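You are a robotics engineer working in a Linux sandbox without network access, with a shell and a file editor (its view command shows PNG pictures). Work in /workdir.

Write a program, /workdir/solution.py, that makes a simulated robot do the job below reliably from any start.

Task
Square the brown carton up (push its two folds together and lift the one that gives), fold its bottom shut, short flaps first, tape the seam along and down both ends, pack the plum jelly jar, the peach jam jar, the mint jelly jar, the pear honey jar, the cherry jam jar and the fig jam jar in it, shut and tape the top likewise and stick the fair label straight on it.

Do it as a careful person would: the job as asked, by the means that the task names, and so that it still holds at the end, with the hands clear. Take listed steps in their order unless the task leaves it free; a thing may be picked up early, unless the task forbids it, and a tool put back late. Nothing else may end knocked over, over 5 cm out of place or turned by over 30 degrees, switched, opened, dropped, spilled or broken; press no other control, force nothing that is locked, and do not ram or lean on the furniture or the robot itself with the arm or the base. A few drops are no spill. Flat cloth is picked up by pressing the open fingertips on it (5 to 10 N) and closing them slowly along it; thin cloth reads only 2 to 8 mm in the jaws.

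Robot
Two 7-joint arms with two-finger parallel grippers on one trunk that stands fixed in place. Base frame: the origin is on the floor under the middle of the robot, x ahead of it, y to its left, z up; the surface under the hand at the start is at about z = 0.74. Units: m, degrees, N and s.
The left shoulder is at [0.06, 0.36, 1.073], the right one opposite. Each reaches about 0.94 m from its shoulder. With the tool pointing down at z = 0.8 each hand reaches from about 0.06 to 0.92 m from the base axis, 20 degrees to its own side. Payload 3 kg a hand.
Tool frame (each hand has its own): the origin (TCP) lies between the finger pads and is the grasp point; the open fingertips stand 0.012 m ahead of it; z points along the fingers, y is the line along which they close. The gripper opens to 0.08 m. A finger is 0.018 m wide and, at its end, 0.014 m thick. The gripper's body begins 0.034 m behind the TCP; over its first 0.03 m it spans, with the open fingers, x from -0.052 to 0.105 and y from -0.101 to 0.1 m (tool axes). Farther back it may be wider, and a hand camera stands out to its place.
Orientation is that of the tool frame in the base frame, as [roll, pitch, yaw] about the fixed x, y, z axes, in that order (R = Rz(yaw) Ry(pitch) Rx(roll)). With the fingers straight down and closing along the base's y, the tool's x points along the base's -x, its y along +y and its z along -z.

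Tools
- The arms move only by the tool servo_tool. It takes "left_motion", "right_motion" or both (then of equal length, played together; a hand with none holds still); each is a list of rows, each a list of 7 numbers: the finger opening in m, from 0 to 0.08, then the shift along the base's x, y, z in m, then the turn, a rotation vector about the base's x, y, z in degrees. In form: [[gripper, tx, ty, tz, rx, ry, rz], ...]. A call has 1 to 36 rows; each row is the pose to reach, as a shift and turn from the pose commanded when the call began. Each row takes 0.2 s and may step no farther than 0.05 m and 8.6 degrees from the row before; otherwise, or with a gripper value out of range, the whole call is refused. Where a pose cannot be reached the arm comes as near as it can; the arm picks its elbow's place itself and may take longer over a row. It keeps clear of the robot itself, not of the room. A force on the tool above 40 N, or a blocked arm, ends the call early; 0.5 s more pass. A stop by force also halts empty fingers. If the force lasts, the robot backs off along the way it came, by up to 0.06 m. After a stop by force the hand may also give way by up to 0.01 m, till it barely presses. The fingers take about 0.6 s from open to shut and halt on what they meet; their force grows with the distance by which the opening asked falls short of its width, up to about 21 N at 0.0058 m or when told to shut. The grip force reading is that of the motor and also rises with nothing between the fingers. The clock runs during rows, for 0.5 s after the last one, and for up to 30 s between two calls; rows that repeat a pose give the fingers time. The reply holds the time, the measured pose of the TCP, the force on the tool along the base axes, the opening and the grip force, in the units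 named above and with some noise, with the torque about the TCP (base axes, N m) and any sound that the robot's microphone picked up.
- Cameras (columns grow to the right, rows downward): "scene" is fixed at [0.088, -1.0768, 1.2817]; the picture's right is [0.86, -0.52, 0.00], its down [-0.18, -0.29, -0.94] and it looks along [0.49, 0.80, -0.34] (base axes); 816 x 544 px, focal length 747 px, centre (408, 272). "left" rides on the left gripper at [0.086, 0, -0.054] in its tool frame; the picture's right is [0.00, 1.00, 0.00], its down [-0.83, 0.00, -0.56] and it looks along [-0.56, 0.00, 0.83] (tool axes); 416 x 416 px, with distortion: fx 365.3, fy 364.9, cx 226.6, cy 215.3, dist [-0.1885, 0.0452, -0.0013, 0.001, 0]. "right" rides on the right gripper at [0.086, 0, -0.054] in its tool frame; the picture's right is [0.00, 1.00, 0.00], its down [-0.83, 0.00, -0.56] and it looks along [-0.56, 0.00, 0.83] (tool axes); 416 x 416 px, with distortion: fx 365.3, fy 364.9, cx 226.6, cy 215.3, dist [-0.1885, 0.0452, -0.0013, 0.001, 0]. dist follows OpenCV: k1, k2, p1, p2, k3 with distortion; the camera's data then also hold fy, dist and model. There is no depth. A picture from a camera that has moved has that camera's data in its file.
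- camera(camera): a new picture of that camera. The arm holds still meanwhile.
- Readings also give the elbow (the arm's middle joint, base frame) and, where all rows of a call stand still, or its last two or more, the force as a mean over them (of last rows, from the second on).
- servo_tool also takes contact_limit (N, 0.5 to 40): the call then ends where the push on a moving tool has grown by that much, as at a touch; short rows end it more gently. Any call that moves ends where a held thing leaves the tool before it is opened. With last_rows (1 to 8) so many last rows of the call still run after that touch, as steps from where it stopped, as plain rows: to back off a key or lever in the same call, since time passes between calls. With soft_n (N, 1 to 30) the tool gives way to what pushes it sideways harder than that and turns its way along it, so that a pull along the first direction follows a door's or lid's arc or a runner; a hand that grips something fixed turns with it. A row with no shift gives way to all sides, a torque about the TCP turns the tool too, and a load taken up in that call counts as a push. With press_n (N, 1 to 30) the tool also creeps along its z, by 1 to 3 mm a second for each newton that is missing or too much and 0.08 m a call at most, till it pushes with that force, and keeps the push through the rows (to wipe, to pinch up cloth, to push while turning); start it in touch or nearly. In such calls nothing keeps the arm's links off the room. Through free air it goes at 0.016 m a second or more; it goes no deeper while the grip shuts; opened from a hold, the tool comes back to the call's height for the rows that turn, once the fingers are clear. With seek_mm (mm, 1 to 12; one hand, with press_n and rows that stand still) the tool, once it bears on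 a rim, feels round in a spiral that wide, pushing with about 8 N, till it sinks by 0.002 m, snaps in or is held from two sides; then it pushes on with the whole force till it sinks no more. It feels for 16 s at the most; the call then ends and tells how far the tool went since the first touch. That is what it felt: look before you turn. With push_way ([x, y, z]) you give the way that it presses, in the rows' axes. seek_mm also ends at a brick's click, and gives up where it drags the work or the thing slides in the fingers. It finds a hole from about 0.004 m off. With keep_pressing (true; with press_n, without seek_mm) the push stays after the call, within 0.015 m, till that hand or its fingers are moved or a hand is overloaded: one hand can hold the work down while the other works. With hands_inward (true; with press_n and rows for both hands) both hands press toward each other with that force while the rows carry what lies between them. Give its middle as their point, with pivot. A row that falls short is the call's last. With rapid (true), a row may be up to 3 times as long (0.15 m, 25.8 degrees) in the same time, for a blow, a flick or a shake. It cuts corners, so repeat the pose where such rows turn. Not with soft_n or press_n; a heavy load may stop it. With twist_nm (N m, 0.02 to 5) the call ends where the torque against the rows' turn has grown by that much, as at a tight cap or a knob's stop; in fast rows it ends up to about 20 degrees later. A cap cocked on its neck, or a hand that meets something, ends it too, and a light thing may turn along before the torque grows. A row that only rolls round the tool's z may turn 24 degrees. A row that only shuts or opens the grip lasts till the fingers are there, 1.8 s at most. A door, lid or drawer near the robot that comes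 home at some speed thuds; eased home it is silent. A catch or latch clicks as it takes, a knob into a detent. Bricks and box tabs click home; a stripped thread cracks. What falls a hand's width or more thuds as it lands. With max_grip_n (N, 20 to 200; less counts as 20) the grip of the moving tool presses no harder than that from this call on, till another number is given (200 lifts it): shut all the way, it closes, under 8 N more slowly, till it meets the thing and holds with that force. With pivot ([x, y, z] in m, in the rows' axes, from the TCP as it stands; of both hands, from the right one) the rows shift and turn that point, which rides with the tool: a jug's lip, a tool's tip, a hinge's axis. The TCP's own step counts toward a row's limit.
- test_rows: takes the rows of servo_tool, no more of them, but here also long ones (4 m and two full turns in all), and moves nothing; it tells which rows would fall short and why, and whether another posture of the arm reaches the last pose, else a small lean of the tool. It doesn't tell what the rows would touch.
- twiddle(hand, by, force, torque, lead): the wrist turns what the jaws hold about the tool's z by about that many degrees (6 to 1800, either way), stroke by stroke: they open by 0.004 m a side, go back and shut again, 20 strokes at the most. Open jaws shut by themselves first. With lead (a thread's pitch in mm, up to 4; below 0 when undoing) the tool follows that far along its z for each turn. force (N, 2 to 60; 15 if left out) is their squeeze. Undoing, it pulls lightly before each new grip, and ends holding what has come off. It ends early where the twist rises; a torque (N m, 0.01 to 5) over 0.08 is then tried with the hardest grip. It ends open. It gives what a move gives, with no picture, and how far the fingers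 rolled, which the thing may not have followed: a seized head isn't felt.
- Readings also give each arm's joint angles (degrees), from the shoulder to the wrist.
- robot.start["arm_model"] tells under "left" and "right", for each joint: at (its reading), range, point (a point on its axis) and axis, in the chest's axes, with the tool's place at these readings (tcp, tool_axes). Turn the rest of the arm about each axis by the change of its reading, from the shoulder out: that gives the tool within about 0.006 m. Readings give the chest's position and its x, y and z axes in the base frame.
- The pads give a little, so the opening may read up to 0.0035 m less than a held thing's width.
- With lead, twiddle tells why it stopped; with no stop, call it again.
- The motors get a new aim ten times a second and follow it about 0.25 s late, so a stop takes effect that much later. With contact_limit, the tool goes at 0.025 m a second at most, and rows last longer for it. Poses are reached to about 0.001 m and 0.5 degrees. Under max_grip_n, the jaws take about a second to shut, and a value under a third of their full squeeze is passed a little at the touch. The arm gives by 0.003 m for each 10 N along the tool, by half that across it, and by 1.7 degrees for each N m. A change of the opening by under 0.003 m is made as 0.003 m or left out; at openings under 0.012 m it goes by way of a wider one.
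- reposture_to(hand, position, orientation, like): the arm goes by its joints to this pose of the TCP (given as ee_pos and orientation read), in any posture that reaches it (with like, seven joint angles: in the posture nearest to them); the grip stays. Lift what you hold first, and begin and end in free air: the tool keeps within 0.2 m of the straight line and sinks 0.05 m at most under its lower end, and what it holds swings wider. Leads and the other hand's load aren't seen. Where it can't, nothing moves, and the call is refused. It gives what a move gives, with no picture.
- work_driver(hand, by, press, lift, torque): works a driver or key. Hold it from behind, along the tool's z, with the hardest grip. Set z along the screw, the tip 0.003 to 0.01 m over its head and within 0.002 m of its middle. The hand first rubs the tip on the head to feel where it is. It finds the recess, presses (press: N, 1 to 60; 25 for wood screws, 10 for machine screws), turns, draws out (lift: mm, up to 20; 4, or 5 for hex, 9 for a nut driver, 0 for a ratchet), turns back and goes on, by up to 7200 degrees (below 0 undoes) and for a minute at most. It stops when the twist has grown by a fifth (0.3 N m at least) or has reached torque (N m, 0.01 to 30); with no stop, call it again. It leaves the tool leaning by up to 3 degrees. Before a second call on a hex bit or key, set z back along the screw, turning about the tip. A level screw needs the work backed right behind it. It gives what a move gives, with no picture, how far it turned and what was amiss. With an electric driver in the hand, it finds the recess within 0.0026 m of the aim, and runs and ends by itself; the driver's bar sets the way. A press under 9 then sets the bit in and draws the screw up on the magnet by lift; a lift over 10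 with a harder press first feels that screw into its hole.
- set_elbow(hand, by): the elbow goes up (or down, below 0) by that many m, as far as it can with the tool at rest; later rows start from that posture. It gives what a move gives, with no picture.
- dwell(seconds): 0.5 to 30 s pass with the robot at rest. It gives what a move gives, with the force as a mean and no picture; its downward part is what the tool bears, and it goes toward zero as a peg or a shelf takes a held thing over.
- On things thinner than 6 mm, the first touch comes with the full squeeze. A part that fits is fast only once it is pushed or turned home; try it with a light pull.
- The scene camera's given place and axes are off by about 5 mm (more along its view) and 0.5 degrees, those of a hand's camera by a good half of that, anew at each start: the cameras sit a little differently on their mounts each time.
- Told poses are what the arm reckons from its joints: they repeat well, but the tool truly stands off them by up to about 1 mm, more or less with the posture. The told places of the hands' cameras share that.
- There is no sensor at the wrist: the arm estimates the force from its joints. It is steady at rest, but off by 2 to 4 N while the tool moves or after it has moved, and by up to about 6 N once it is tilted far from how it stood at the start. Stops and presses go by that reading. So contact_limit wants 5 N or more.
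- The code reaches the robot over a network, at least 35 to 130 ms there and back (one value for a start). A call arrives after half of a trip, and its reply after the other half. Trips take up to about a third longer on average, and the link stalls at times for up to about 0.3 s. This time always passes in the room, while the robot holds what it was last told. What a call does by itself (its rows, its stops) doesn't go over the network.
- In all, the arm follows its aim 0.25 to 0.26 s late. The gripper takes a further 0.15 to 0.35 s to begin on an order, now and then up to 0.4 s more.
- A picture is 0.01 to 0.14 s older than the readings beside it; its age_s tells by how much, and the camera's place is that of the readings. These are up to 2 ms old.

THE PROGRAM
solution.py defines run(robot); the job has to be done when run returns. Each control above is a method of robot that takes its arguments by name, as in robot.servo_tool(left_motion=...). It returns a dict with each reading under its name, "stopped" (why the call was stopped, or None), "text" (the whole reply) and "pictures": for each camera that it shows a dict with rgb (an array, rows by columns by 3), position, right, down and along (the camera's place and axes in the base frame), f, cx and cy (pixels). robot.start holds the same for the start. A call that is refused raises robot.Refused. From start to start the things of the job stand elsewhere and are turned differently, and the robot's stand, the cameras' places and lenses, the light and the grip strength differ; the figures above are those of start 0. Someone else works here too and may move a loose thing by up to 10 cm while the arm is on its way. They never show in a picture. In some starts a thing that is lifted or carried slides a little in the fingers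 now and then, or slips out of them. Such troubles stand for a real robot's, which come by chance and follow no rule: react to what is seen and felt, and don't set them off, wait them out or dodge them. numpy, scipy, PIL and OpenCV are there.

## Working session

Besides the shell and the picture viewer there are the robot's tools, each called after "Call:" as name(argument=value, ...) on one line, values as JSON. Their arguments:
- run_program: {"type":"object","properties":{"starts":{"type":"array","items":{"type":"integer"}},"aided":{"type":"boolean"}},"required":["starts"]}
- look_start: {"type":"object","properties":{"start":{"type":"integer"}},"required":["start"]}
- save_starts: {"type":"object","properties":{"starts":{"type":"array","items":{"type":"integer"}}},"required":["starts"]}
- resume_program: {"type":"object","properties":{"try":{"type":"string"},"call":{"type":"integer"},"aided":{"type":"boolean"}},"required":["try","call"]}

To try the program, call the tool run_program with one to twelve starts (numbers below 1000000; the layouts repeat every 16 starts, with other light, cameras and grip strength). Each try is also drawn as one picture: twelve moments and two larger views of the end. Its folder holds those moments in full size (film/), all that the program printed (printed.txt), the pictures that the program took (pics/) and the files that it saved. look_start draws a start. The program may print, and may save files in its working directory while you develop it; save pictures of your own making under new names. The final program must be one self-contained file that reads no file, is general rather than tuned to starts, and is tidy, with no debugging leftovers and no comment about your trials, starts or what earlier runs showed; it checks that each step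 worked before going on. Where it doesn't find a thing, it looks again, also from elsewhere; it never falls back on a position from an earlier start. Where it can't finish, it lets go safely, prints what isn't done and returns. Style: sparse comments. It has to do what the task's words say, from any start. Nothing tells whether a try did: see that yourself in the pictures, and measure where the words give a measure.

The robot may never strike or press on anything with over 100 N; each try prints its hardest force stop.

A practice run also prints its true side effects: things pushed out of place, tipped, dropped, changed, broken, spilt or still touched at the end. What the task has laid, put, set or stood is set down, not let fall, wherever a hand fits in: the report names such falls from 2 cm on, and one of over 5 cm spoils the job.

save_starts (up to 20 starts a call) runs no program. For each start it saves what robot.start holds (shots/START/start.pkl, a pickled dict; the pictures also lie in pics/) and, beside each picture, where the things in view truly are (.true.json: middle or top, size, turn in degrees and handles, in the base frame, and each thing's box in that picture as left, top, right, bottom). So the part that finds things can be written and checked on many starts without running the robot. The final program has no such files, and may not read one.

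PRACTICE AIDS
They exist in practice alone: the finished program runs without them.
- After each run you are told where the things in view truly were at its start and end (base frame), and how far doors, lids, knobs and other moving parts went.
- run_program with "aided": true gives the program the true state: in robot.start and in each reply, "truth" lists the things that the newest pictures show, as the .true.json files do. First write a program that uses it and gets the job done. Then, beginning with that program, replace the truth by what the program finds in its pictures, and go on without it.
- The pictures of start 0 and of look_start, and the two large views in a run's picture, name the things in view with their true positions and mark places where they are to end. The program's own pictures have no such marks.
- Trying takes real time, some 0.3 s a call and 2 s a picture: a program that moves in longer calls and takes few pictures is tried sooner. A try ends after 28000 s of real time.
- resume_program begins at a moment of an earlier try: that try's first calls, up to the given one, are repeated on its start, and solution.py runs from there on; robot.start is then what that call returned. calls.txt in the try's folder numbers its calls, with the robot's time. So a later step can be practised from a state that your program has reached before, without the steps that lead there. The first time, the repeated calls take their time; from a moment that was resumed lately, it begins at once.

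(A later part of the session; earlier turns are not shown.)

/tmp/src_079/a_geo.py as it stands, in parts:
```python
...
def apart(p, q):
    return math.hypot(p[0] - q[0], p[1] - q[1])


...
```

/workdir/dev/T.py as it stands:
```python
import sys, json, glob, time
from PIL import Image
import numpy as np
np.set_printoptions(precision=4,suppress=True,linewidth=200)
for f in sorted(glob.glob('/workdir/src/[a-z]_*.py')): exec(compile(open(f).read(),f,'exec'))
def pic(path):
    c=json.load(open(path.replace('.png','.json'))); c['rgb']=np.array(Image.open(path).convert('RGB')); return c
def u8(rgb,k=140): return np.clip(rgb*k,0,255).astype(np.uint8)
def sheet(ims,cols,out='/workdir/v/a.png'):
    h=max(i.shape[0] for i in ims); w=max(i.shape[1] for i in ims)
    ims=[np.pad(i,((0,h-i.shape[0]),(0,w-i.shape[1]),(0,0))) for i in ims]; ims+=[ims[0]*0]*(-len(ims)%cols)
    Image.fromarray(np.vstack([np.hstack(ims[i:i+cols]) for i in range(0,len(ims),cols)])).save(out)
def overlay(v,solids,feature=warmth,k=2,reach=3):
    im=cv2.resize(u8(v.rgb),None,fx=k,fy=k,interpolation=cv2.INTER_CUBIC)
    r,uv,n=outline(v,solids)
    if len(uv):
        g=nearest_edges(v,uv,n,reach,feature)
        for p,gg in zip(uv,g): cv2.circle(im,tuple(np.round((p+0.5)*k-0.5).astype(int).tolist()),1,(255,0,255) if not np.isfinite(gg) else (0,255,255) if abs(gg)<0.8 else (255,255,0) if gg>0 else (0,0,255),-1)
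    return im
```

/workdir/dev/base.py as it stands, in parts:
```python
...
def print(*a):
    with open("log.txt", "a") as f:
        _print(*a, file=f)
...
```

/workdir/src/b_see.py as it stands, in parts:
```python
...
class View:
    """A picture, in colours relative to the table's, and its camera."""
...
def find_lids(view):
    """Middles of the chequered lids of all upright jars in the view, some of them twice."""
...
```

View /workdir/v/c1.png

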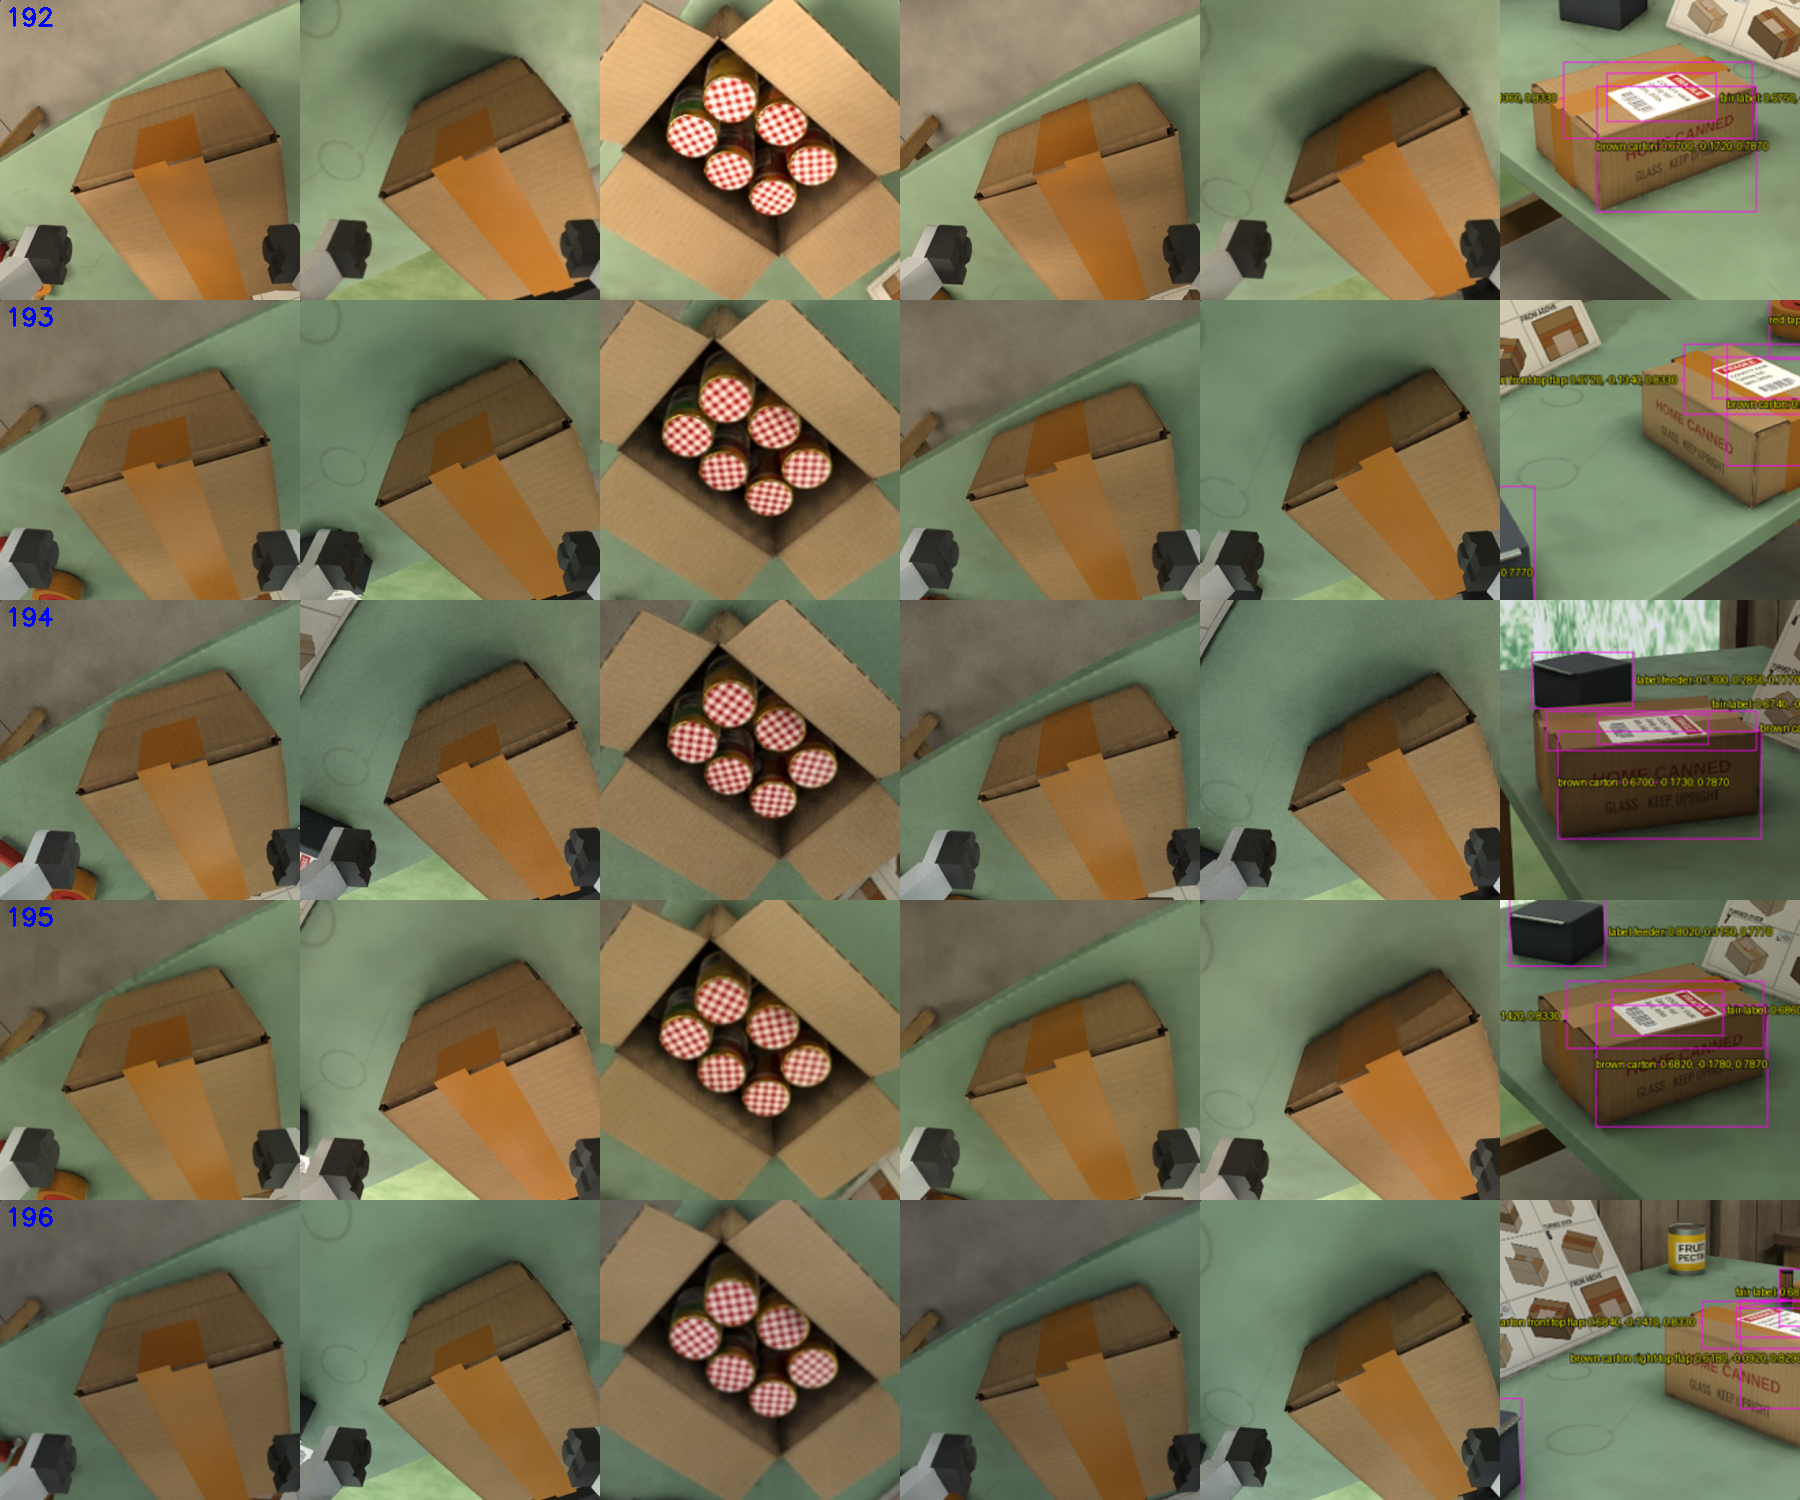

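View /workdir/v/c2.png

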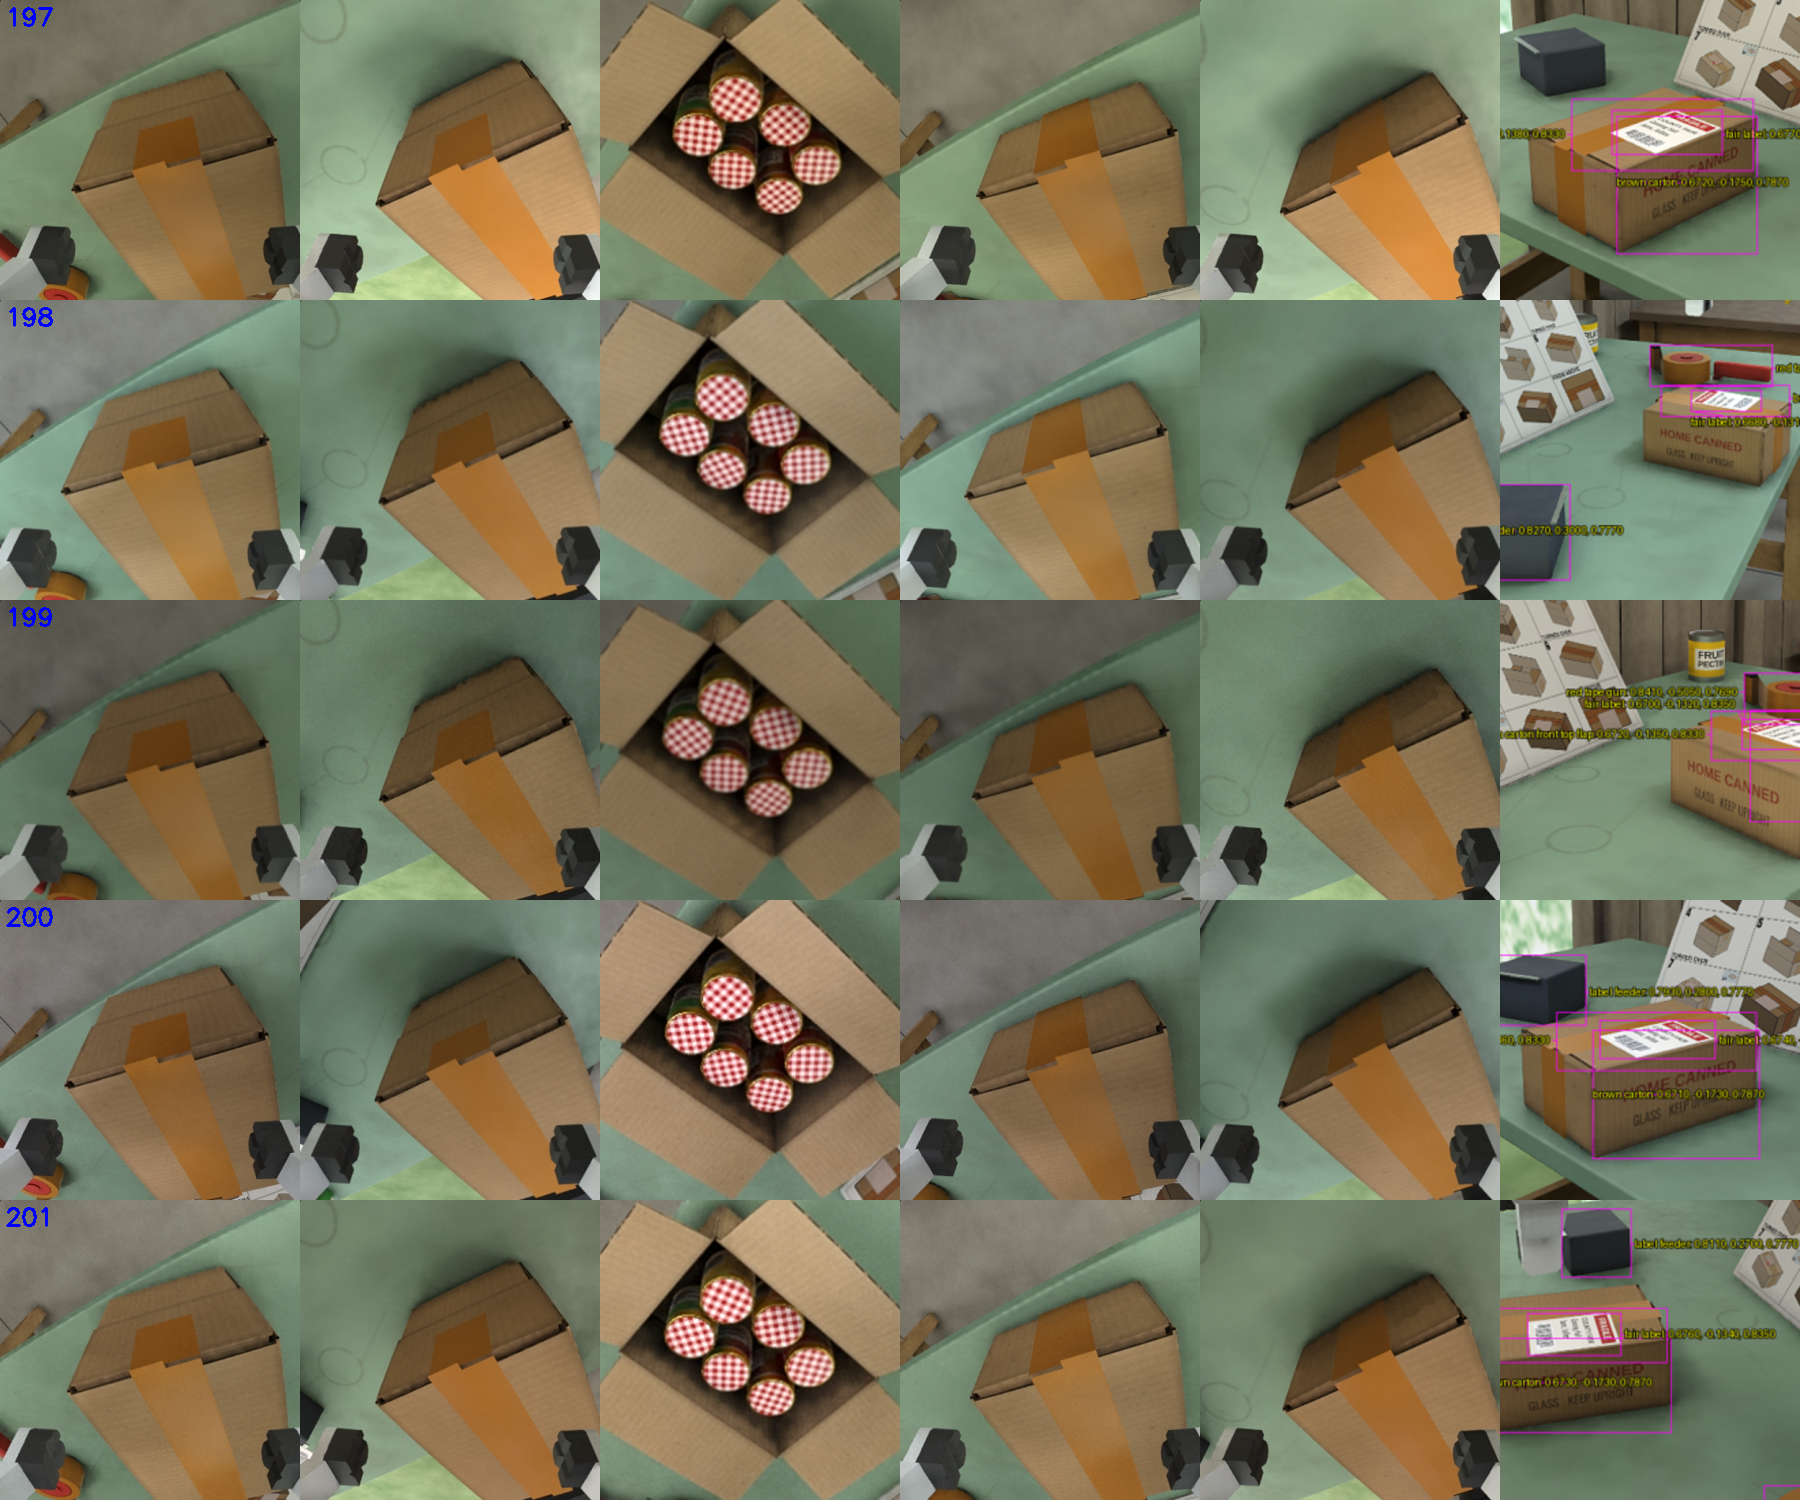

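```bash
cd /workdir
for s in 193 194 196; do echo == $s; head -60 runs/093_start$s/calls.txt | cut -c1-170; done | head -150; grep -l "fingers missed a jar" runs/*/printed.txt runs/*/log.txt 2>/dev/null
```

```text
== 193
1 1.6 s servo_tool
2 1.8 s camera
3 3.3 s servo_tool
4 3.5 s camera
5 4.4 s servo_tool
6 4.6 s camera
7 5.5 s servo_tool
8 5.6 s camera
9 8.2 s servo_tool
10 8.3 s camera
11 9.4 s servo_tool
12 11.6 s servo_tool
13 13.4 s servo_tool
14 14.7 s servo_tool
15 17.7 s servo_tool
16 20.1 s servo_tool
17 21.4 s servo_tool
18 22.6 s servo_tool
19 23.7 s servo_tool
20 26.6 s servo_tool
21 26.7 s camera
22 27.8 s servo_tool
23 30.0 s servo_tool
24 31.8 s servo_tool
25 33.0 s servo_tool
26 36.1 s servo_tool
27 38.5 s servo_tool
28 39.8 s servo_tool
29 41.1 s servo_tool
30 42.3 s servo_tool
31 45.3 s servo_tool
32 45.5 s camera
33 47.0 s servo_tool
34 49.2 s servo_tool
35 50.6 s servo_tool
36 51.8 s dwell
37 53.0 s servo_tool
38 53.8 s servo_tool
39 55.0 s dwell
40 56.7 s servo_tool
41 58.6 s servo_tool
42 60.8 s reposture_to
43 62.1 s reposture_to
44 63.9 s servo_tool
45 64.0 s camera
46 65.3 s servo_tool
47 65.4 s camera
48 67.3 s servo_tool
49 67.4 s camera
50 69.0 s servo_tool
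51 69.2 s camera
52 73.0 s servo_tool
53 73.1 s camera
54 75.4 s servo_tool
55 77.6 s servo_tool
56 79.5 s servo_tool
57 80.9 s servo_tool
58 84.5 s servo_tool
59 87.0 s servo_tool
60 88.2 s servo_tool
== 194
1 1.6 s servo_tool
2 1.7 s camera
3 3.5 s servo_tool
4 3.6 s camera
5 4.5 s servo_tool
6 4.6 s camera
7 5.5 s servo_tool
8 5.6 s camera
9 8.0 s servo_tool
10 8.1 s camera
11 9.2 s servo_tool
12 11.4 s servo_tool
13 13.1 s servo_tool
14 14.3 s servo_tool
15 17.4 s servo_tool
16 19.9 s servo_tool
17 21.1 s servo_tool
18 22.3 s servo_tool
19 23.3 s servo_tool
20 26.1 s servo_tool
21 26.2 s camera
22 27.4 s servo_tool
23 29.6 s servo_tool
24 31.0 s servo_tool
25 32.1 s dwell
26 33.3 s servo_tool
27 34.1 s servo_tool
28 35.2 s dwell
29 36.9 s servo_tool
30 38.7 s servo_tool
31 41.1 s reposture_to
32 42.5 s reposture_to
33 44.2 s servo_tool
34 44.3 s camera
35 45.5 s servo_tool
36 45.6 s camera
37 47.5 s servo_tool
38 47.6 s camera
39 49.3 s servo_tool
40 49.4 s camera
41 52.4 s servo_tool
42 52.5 s camera
43 53.6 s servo_tool
44 55.8 s servo_tool
45 57.6 s servo_tool
46 58.8 s servo_tool
47 61.8 s servo_tool
48 64.2 s servo_tool
49 65.6 s servo_tool
50 66.8 s servo_tool
51 67.8 s servo_tool
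52 70.7 s servo_tool
53 70.8 s camera
54 72.0 s servo_tool
55 74.3 s servo_tool
56 76.0 s servo_tool
57 77.3 s servo_tool
58 80.8 s servo_tool
59 83.2 s servo_tool
60 84.4 s servo_tool
== 196
1 1.4 s servo_tool
2 1.5 s camera
3 2.9 s servo_tool
4 3.0 s camera
5 4.0 s servo_tool
6 4.1 s camera
7 5.0 s servo_tool
8 5.1 s camera
9 7.6 s servo_tool
10 7.7 s camera
11 8.8 s servo_tool
12 11.0 s servo_tool
13 12.7 s servo_tool
14 13.9 s servo_tool
15 17.1 s servo_tool
16 19.6 s servo_tool
17 20.8 s servo_tool
18 22.0 s servo_tool
19 23.1 s servo_tool
20 25.9 s servo_tool
21 26.1 s camera
22 27.1 s servo_tool
23 29.3 s servo_tool
24 31.1 s servo_tool
25 32.3 s servo_tool
26 35.5 s servo_tool
27 37.9 s servo_tool
runs/061_start5/printed.txt
runs/063_start19/printed.txt
runs/063_start25/printed.txt
runs/065_start48/printed.txt
runs/065_start49/printed.txt
runs/065_start55/printed.txt
runs/065_start57/printed.txt
runs/065_start67/printed.txt
runs/068_start81/printed.txt
runs/068_start83/printed.txt
runs/068_start86/printed.txt
runs/068_start87/printed.txt
runs/072_start117/printed.txt
runs/075_start133/printed.txt
runs/079_start146/printed.txt
runs/079_start147/printed.txt
runs/079_start153/printed.txt
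runs/088_start2085/printed.txt
runs/089_start181/printed.txt
runs/089_start182/printed.txt
runs/091_start176/printed.txt
runs/091_start184/printed.txt
runs/093_start193/printed.txt
runs/093_start194/printed.txt
runs/093_start196/printed.txt
runs/061_start5/log.txt
runs/063_start19/log.txt
runs/063_start25/log.txt
runs/065_start48/log.txt
runs/065_start49/log.txt
runs/065_start55/log.txt
runs/065_start57/log.txt
runs/065_start67/log.txt
runs/068_start81/log.txt
runs/068_start83/log.txt
runs/068_start86/log.txt
runs/068_start87/log.txt
runs/073_start12/log.txt
runs/074_start5/log.txt
runs/078_start4/log.txt
runs/078_start6/log.txt
runs/079_start146/log.txt
runs/079_start147/log.txt
runs/079_start153/log.txt
runs/088_start2085/log.txt
runs/089_start181/log.txt
runs/089_start182/log.txt
runs/091_start176/log.txt
runs/091_start184/log.txt
```

```bash
cd /workdir; ls runs/093_start193/pics/*.png | head -14; ls runs/093_start194/pics/*.png | head -12;  ls runs/093_start196/pics/*.png | head -14; sed -n 27,48p runs/093_start196/calls.txt; for r in 079_start146 079_start147 079_start153 089_start181 089_start182 091_start176; do echo == $r; grep -B7 -m1 "fingers missed a jar" runs/$r/log.txt | cut -c1-200; done
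```

```text
runs/093_start193/pics/000_left.png
runs/093_start193/pics/000_right.png
runs/093_start193/pics/000_scene.png
runs/093_start193/pics/002_left.png
runs/093_start193/pics/004_right.png
runs/093_start193/pics/006_left.png
runs/093_start193/pics/009_right.png
runs/093_start193/pics/011_left.png
runs/093_start193/pics/025_left.png
runs/093_start193/pics/039_left.png
runs/093_start193/pics/055_left.png
runs/093_start193/pics/057_right.png
runs/093_start193/pics/060_left.png
runs/093_start193/pics/062_right.png
runs/093_start194/pics/000_left.png
runs/093_start194/pics/000_right.png
runs/093_start194/pics/000_scene.png
runs/093_start194/pics/002_left.png
runs/093_start194/pics/004_right.png
runs/093_start194/pics/006_left.png
runs/093_start194/pics/009_right.png
runs/093_start194/pics/011_left.png
runs/093_start194/pics/025_left.png
runs/093_start194/pics/041_left.png
runs/093_start194/pics/043_right.png
runs/093_start194/pics/046_left.png
runs/093_start196/pics/000_left.png
runs/093_start196/pics/000_right.png
runs/093_start196/pics/000_scene.png
runs/093_start196/pics/002_left.png
runs/093_start196/pics/004_right.png
runs/093_start196/pics/006_left.png
runs/093_start196/pics/008_right.png
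runs/093_start196/pics/011_left.png
runs/093_start196/pics/025_left.png
runs/093_start196/pics/039_left.png
runs/093_start196/pics/056_left.png
runs/093_start196/pics/058_right.png
runs/093_start196/pics/060_left.png
runs/093_start196/pics/063_right.png
27 37.9 s servo_tool
28 39.3 s servo_tool
29 40.5 s servo_tool
30 41.6 s servo_tool
31 44.6 s servo_tool
32 44.8 s camera
33 46.0 s servo_tool
34 48.2 s servo_tool
35 49.9 s servo_tool
36 51.0 s dwell
37 52.2 s servo_tool
38 53.1 s servo_tool
39 54.2 s dwell
40 55.8 s servo_tool
41 57.6 s servo_tool
42 60.4 s reposture_to
43 61.8 s reposture_to
44 63.0 s servo_tool
45 63.2 s camera
46 64.4 s servo_tool
47 64.5 s camera
48 66.3 s servo_tool
== 079_start146
#29 38s set_down:849<put_down:843 | l [0.68,0.52,0.824] F[0,-2,0] o0.0741 m63/2  C[0.685,-0.031,0.742] -81.0/0 bbf:0 rbf:-0
#30 39s set_down:850<put_down:843 | l [0.679,0.52,0.898] F[-1,-2,1] o0.0741 m67/4  C[0.685,-0.031,0.742] -81.0/0 bbf:0 rbf:-0
#31 42s take_jar:934<park:1010 | l [0.838,0.156,0.883] F[-1,-1,2] o0.0741 m47/2  C[0.685,-0.031,0.742] -81.0/0 fbf:0 ftf:0 lbf:0 ltf:0 lw:2
#33 43s take_jar:937<park:1010 | l [0.854,0.153,0.828] F[0,-2,1] o0.0741 m38/2  C[0.685,-0.031,0.742] -81.0/0 btf:0 ftf:0 lbf:0 ltf:0 lw:2
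    MOVED mint jelly jar [0.853 0.153 0.772] -> [0.911 0.151 0.773] -94.0 0
#34 45s take_jar:938<park:1010 | l [0.855,0.153,0.798] F[-2,-3,2] o0.0741 m34/2  C[0.685,-0.031,0.742] -81.0/0 btf:0 ftf:0 lbf:0 ltf:0 lw:2
#35 47s shut:600<take_jar:939 | l [0.855,0.153,0.798] F[-2,-3,1] o0.0000 m34/2  C[0.685,-0.031,0.742] -81.0/0 btf:0 ftf:0 lbf:0 ltf:0 lw:2
!!! TROUBLE in making room round the carton: the fingers missed a jar
== 079_start147
#88 125s set_down:849<put_down:843 | r [0.67,-0.719,0.824] F[-1,-2,-1] o0.0741 m53/2  C[0.739,-0.021,0.742] -103.0/0 
#89 126s set_down:850<put_down:843 | r [0.67,-0.72,0.898] F[0,-2,-1] o0.0741 m60/2  C[0.739,-0.021,0.742] -103.0/0 
#90 129s take_jar:934<park:1010 | r [0.859,-0.306,0.881] F[0,-1,1] o0.0741 m47/2  C[0.739,-0.021,0.742] -103.0/0 btf:0 bw:178 ftf:0 rtf:-0 rw:2
#92 131s take_jar:937<park:1010 | r [0.875,-0.303,0.827] F[-1,-1,-1] o0.0741 m38/2  C[0.739,-0.021,0.742] -103.0/0 btf:0 bw:178 ftf:0 rtf:-0 rw:2
    MOVED fig jam jar [ 0.876 -0.304  0.772] -> [ 0.939 -0.361  0.772] -98.0 0
#93 134s take_jar:938<park:1010 | r [0.875,-0.303,0.797] F[0,-2,0] o0.0741 m35/2  C[0.739,-0.021,0.742] -103.0/0 btf:0 bw:178 ftf:0 rtf:-0 rw:2
#94 136s shut:600<take_jar:939 | r [0.875,-0.303,0.797] F[0,-2,0] o0.0000 m35/2  C[0.739,-0.021,0.742] -103.0/0 btf:0 bw:178 ftf:0 rtf:-0 rw:2
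!!! TROUBLE in making room round the carton: the fingers missed a jar
== 079_start153
#18 20s set_down:849<put_down:843 | l [0.76,0.521,0.823] F[-2,-2,0] o0.0739 m51/2  C[0.75,-0.028,0.742] -90.0/0 rbf:-0
#19 21s set_down:850<put_down:843 | l [0.76,0.52,0.898] F[-1,-2,0] o0.0739 m58/2  C[0.75,-0.028,0.742] -90.0/0 rbf:-0
#20 24s take_jar:934<park:1010 | l [0.762,0.145,0.866] F[-2,-4,2] o0.0739 m52/2  C[0.75,-0.028,0.742] -90.0/0 bw:178 fbf:0 ftf:0 lbf:0 ltf:0 lw:2
#22 25s take_jar:937<park:1010 | l [0.757,0.149,0.827] F[-3,-3,2] o0.0739 m49/2  C[0.75,-0.028,0.742] -90.0/0 bw:178 fbf:0 ftf:0 lbf:0 ltf:0 lw:2
    MOVED peach jam jar [0.766 0.143 0.772] -> [0.719 0.162 0.772] -54.0 0
#23 27s take_jar:938<park:1010 | l [0.758,0.149,0.798] F[-1,-1,1] o0.0739 m46/2  C[0.75,-0.028,0.742] -90.0/0 bw:178 fbf:0 ftf:0 lbf:0 ltf:0 lw:2
#24 28s shut:600<take_jar:939 | l [0.758,0.149,0.798] F[-1,-1,1] o0.0000 m46/2  C[0.75,-0.028,0.742] -90.0/0 bw:178 fbf:0 ftf:0 lbf:0 ltf:0 lw:2
!!! TROUBLE in making room round the carton: the fingers missed a jar
== 089_start181
#310 573s set_down:868<put_down:862 | l [0.691,-0.066,0.831] F[0,0,0] o0.0588 g0 m38/2  C[0.68,-0.178,0.787] 172.0/90 bbf:90 btf:-66 bw:93 fbf:90 lbf:91 lw:87 rbf:90
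#311 574s set_down:869<put_down:862 | l [0.692,-0.066,0.957] F[1,0,-2] o0.0588 g0 m38/4  C[0.68,-0.178,0.787] 172.0/90 bbf:90 btf:-66 bw:93 ftf:-68 ltf:-63 lw:87 rtf:-61
#312 578s take_jar:954<pack:1063 | l [0.596,0.52,0.866] F[0,0,0] o0.0736 g0 m48/4  C[0.68,-0.178,0.787] 172.0/90 
#314 579s take_jar:957<pack:1063 | l [0.594,0.521,0.828] F[0,0,0] o0.0736 g0 m49/4  C[0.68,-0.178,0.787] 172.0/90 
    MOVED mint jelly jar [0.595 0.52  0.773] -> [0.616 0.445 0.772] -78.0 0
#315 580s take_jar:958<pack:1063 | l [0.595,0.521,0.803] F[0,0,0] o0.0736 g0 m49/4  C[0.68,-0.178,0.787] 172.0/90 
#316 582s shut:619<take_jar:959 | l [0.595,0.521,0.803] F[0,0,0] o0.0000 g21 m49/4  C[0.68,-0.178,0.787] 172.0/90 
!!! TROUBLE in packing the jars: the fingers missed a jar
== 089_start182
#40 56s set_down:868<put_down:862 | l [0.6,0.52,0.823] F[-3,0,-1] o0.0736 g0 m30/6  C[0.735,-0.015,0.742] -110.0/0 
#41 57s set_down:869<put_down:862 | l [0.6,0.52,0.898] F[-3,0,0] o0.0736 g0 m36/4  C[0.735,-0.015,0.742] -110.0/0 
#42 59s take_jar:954<park:1030 | r [0.667,-0.365,0.865] F[-1,0,2] o0.0740 g0 m59/4  C[0.735,-0.015,0.742] -110.0/0 bbf:0 btf:0 bw:178 rbf:-0 rtf:-0 rw:2
#44 60s take_jar:957<park:1030 | r [0.666,-0.366,0.827] F[-1,0,2] o0.0740 g0 m59/4  C[0.735,-0.015,0.742] -110.0/0 bbf:0 btf:0 bw:178 rbf:-0 rtf:-0 rw:2
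    MOVED pear honey jar [ 0.667 -0.365  0.772] -> [ 0.622 -0.401  0.773] -140.0 0
#45 62s take_jar:958<park:1030 | r [0.667,-0.366,0.798] F[0,0,1] o0.0740 g0 m60/4  C[0.735,-0.015,0.742] -110.0/0 bbf:0 btf:0 bw:178 rbf:-0 rtf:-0 rw:2
#46 63s shut:619<take_jar:959 | r [0.667,-0.366,0.798] F[-1,0,1] o0.0000 g21 m60/4  C[0.735,-0.015,0.742] -110.0/0 bbf:0 btf:0 bw:178 rbf:-0 rtf:-0 rw:2
!!! TROUBLE in making room round the carton: the fingers missed a jar
== 091_start176
#217 315s scan:889<survey_jars:902 | l [0.619,0.55,1.1] F[-2,-1,1] o0.0797 g0 m67/4  C[0.719,0.002,0.742] -93.0/0 bbf:0 btf:0 bw:178 rbf:-0 rtf:-0 rw:2
#219 318s scan:889<survey_jars:902 | r [0.621,-0.648,1.1] F[1,0,0] o0.0797 g0 m71/4  
#221 320s take_jar:966<park:1049 | r [0.684,-0.624,0.865] F[0,0,0] o0.0737 g0 m62/2  
#223 322s take_jar:969<park:1049 | r [0.676,-0.615,0.827] F[1,-1,-1] o0.0737 g0 m59/2  rw:2
#224 324s lower:617<take_jar:970 | r [0.677,-0.615,0.8] F[0,0,3] o0.0738 g1 m56/2  rw:2
#225 325s shut:630<take_jar:971 | r [0.678,-0.615,0.803] F[0,1,10] o0.0000 g22 m56/2  rw:2
    MOVED cherry jam jar [ 0.691 -0.63   0.766] -> [ 0.7   -0.614  0.765] 106.0 90
!!! TROUBLE in making room round the carton: the fingers missed a jar
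```

```bash
cd /workdir; python - <<'E'
exec(open('/workdir/dev/T.py').read())
ims=[]
for s,b,a in ((193,'039','055'),(194,'025','041'),(196,'039','056')):
    d=f'runs/093_start{s}/pics/'
    g=View(pic(d+'002_left.png')).gain
    for n in ('006',b,a):
        v=View(pic(d+n+'_left.png'),g); ims.append(np.array(Image.open(d+n+'_left.png').convert('RGB')))
        L=[]
        for l in find_lids(v):
            if all(apart(l,o)>0.03 for o in L): L.append(l)
        print(s,n,[np.round(l[:2],3).tolist() for l in sorted(L,key=lambda l:l[0])])
sheet(ims,3)
E
```

```text
193 006 [[0.629, 0.159], [0.731, 0.161], [0.912, 0.101]]
193 039 [[0.907, 0.103]]
193 055 [[0.934, 0.194]]
194 006 [[0.65, 0.153], [0.767, 0.151], [0.859, 0.154]]
194 025 [[0.766, 0.154], [0.856, 0.157]]
194 041 [[0.684, 0.156], [0.858, 0.154]]
196 006 [[0.645, 0.131], [0.737, 0.136], [0.851, 0.131]]
196 039 [[0.849, 0.134]]
196 056 [[0.88, 0.209]]
```

View /workdir/v/a.png

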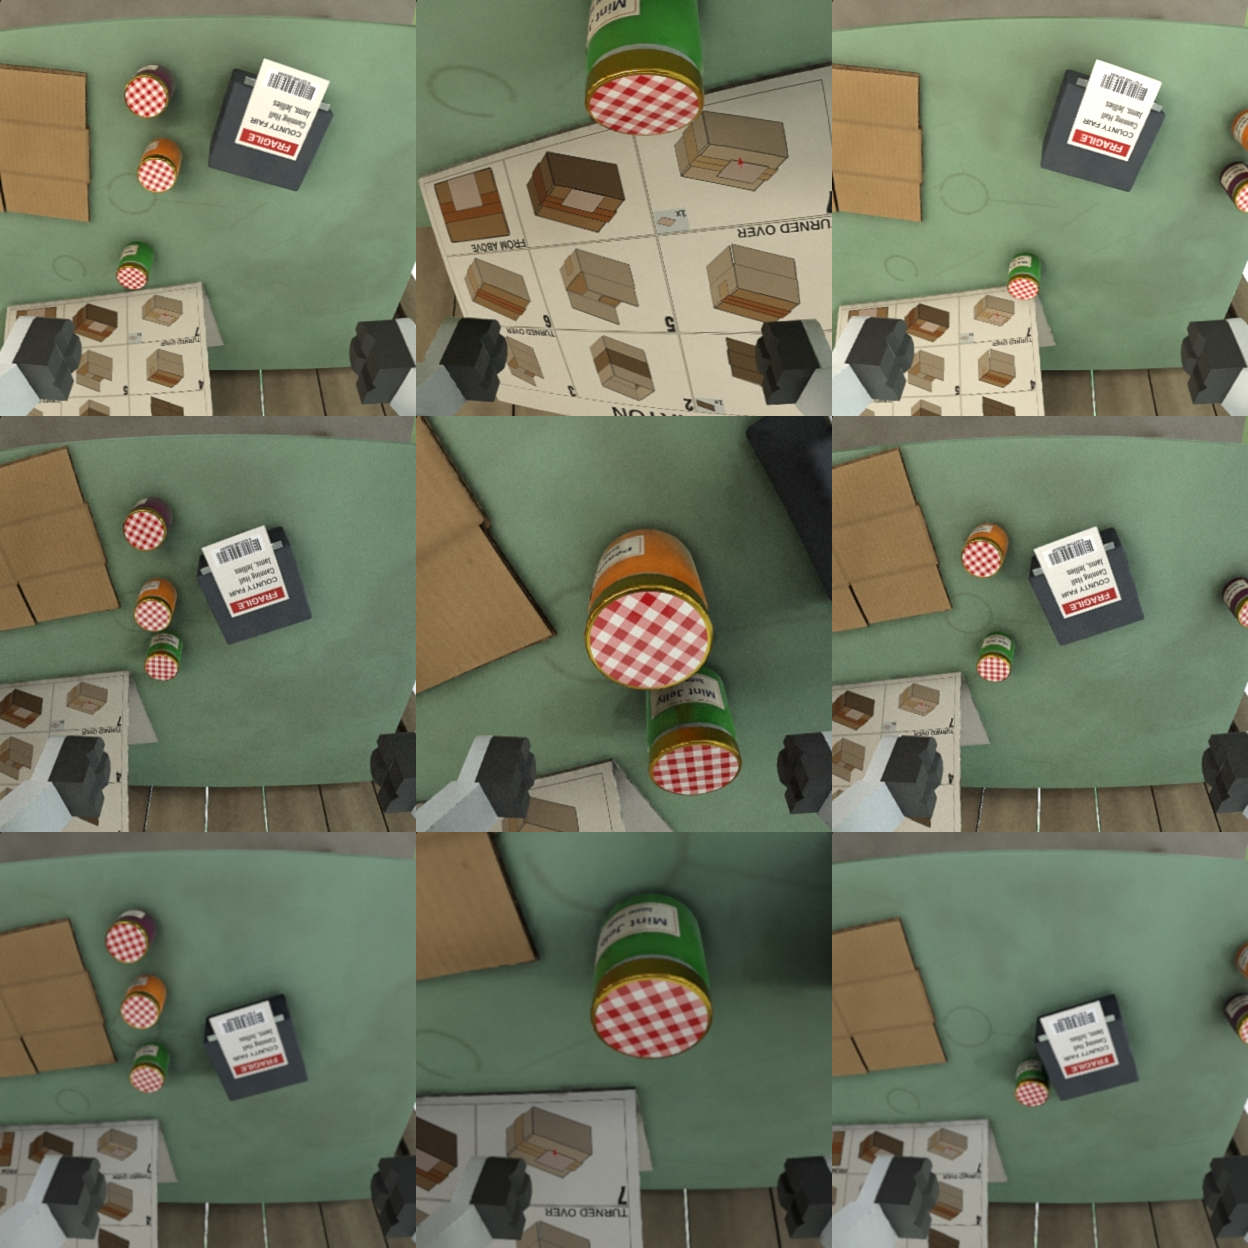

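```bash
cd /workdir; cmp solution.py keep/sol_093.py && echo same
```

```text
same
```

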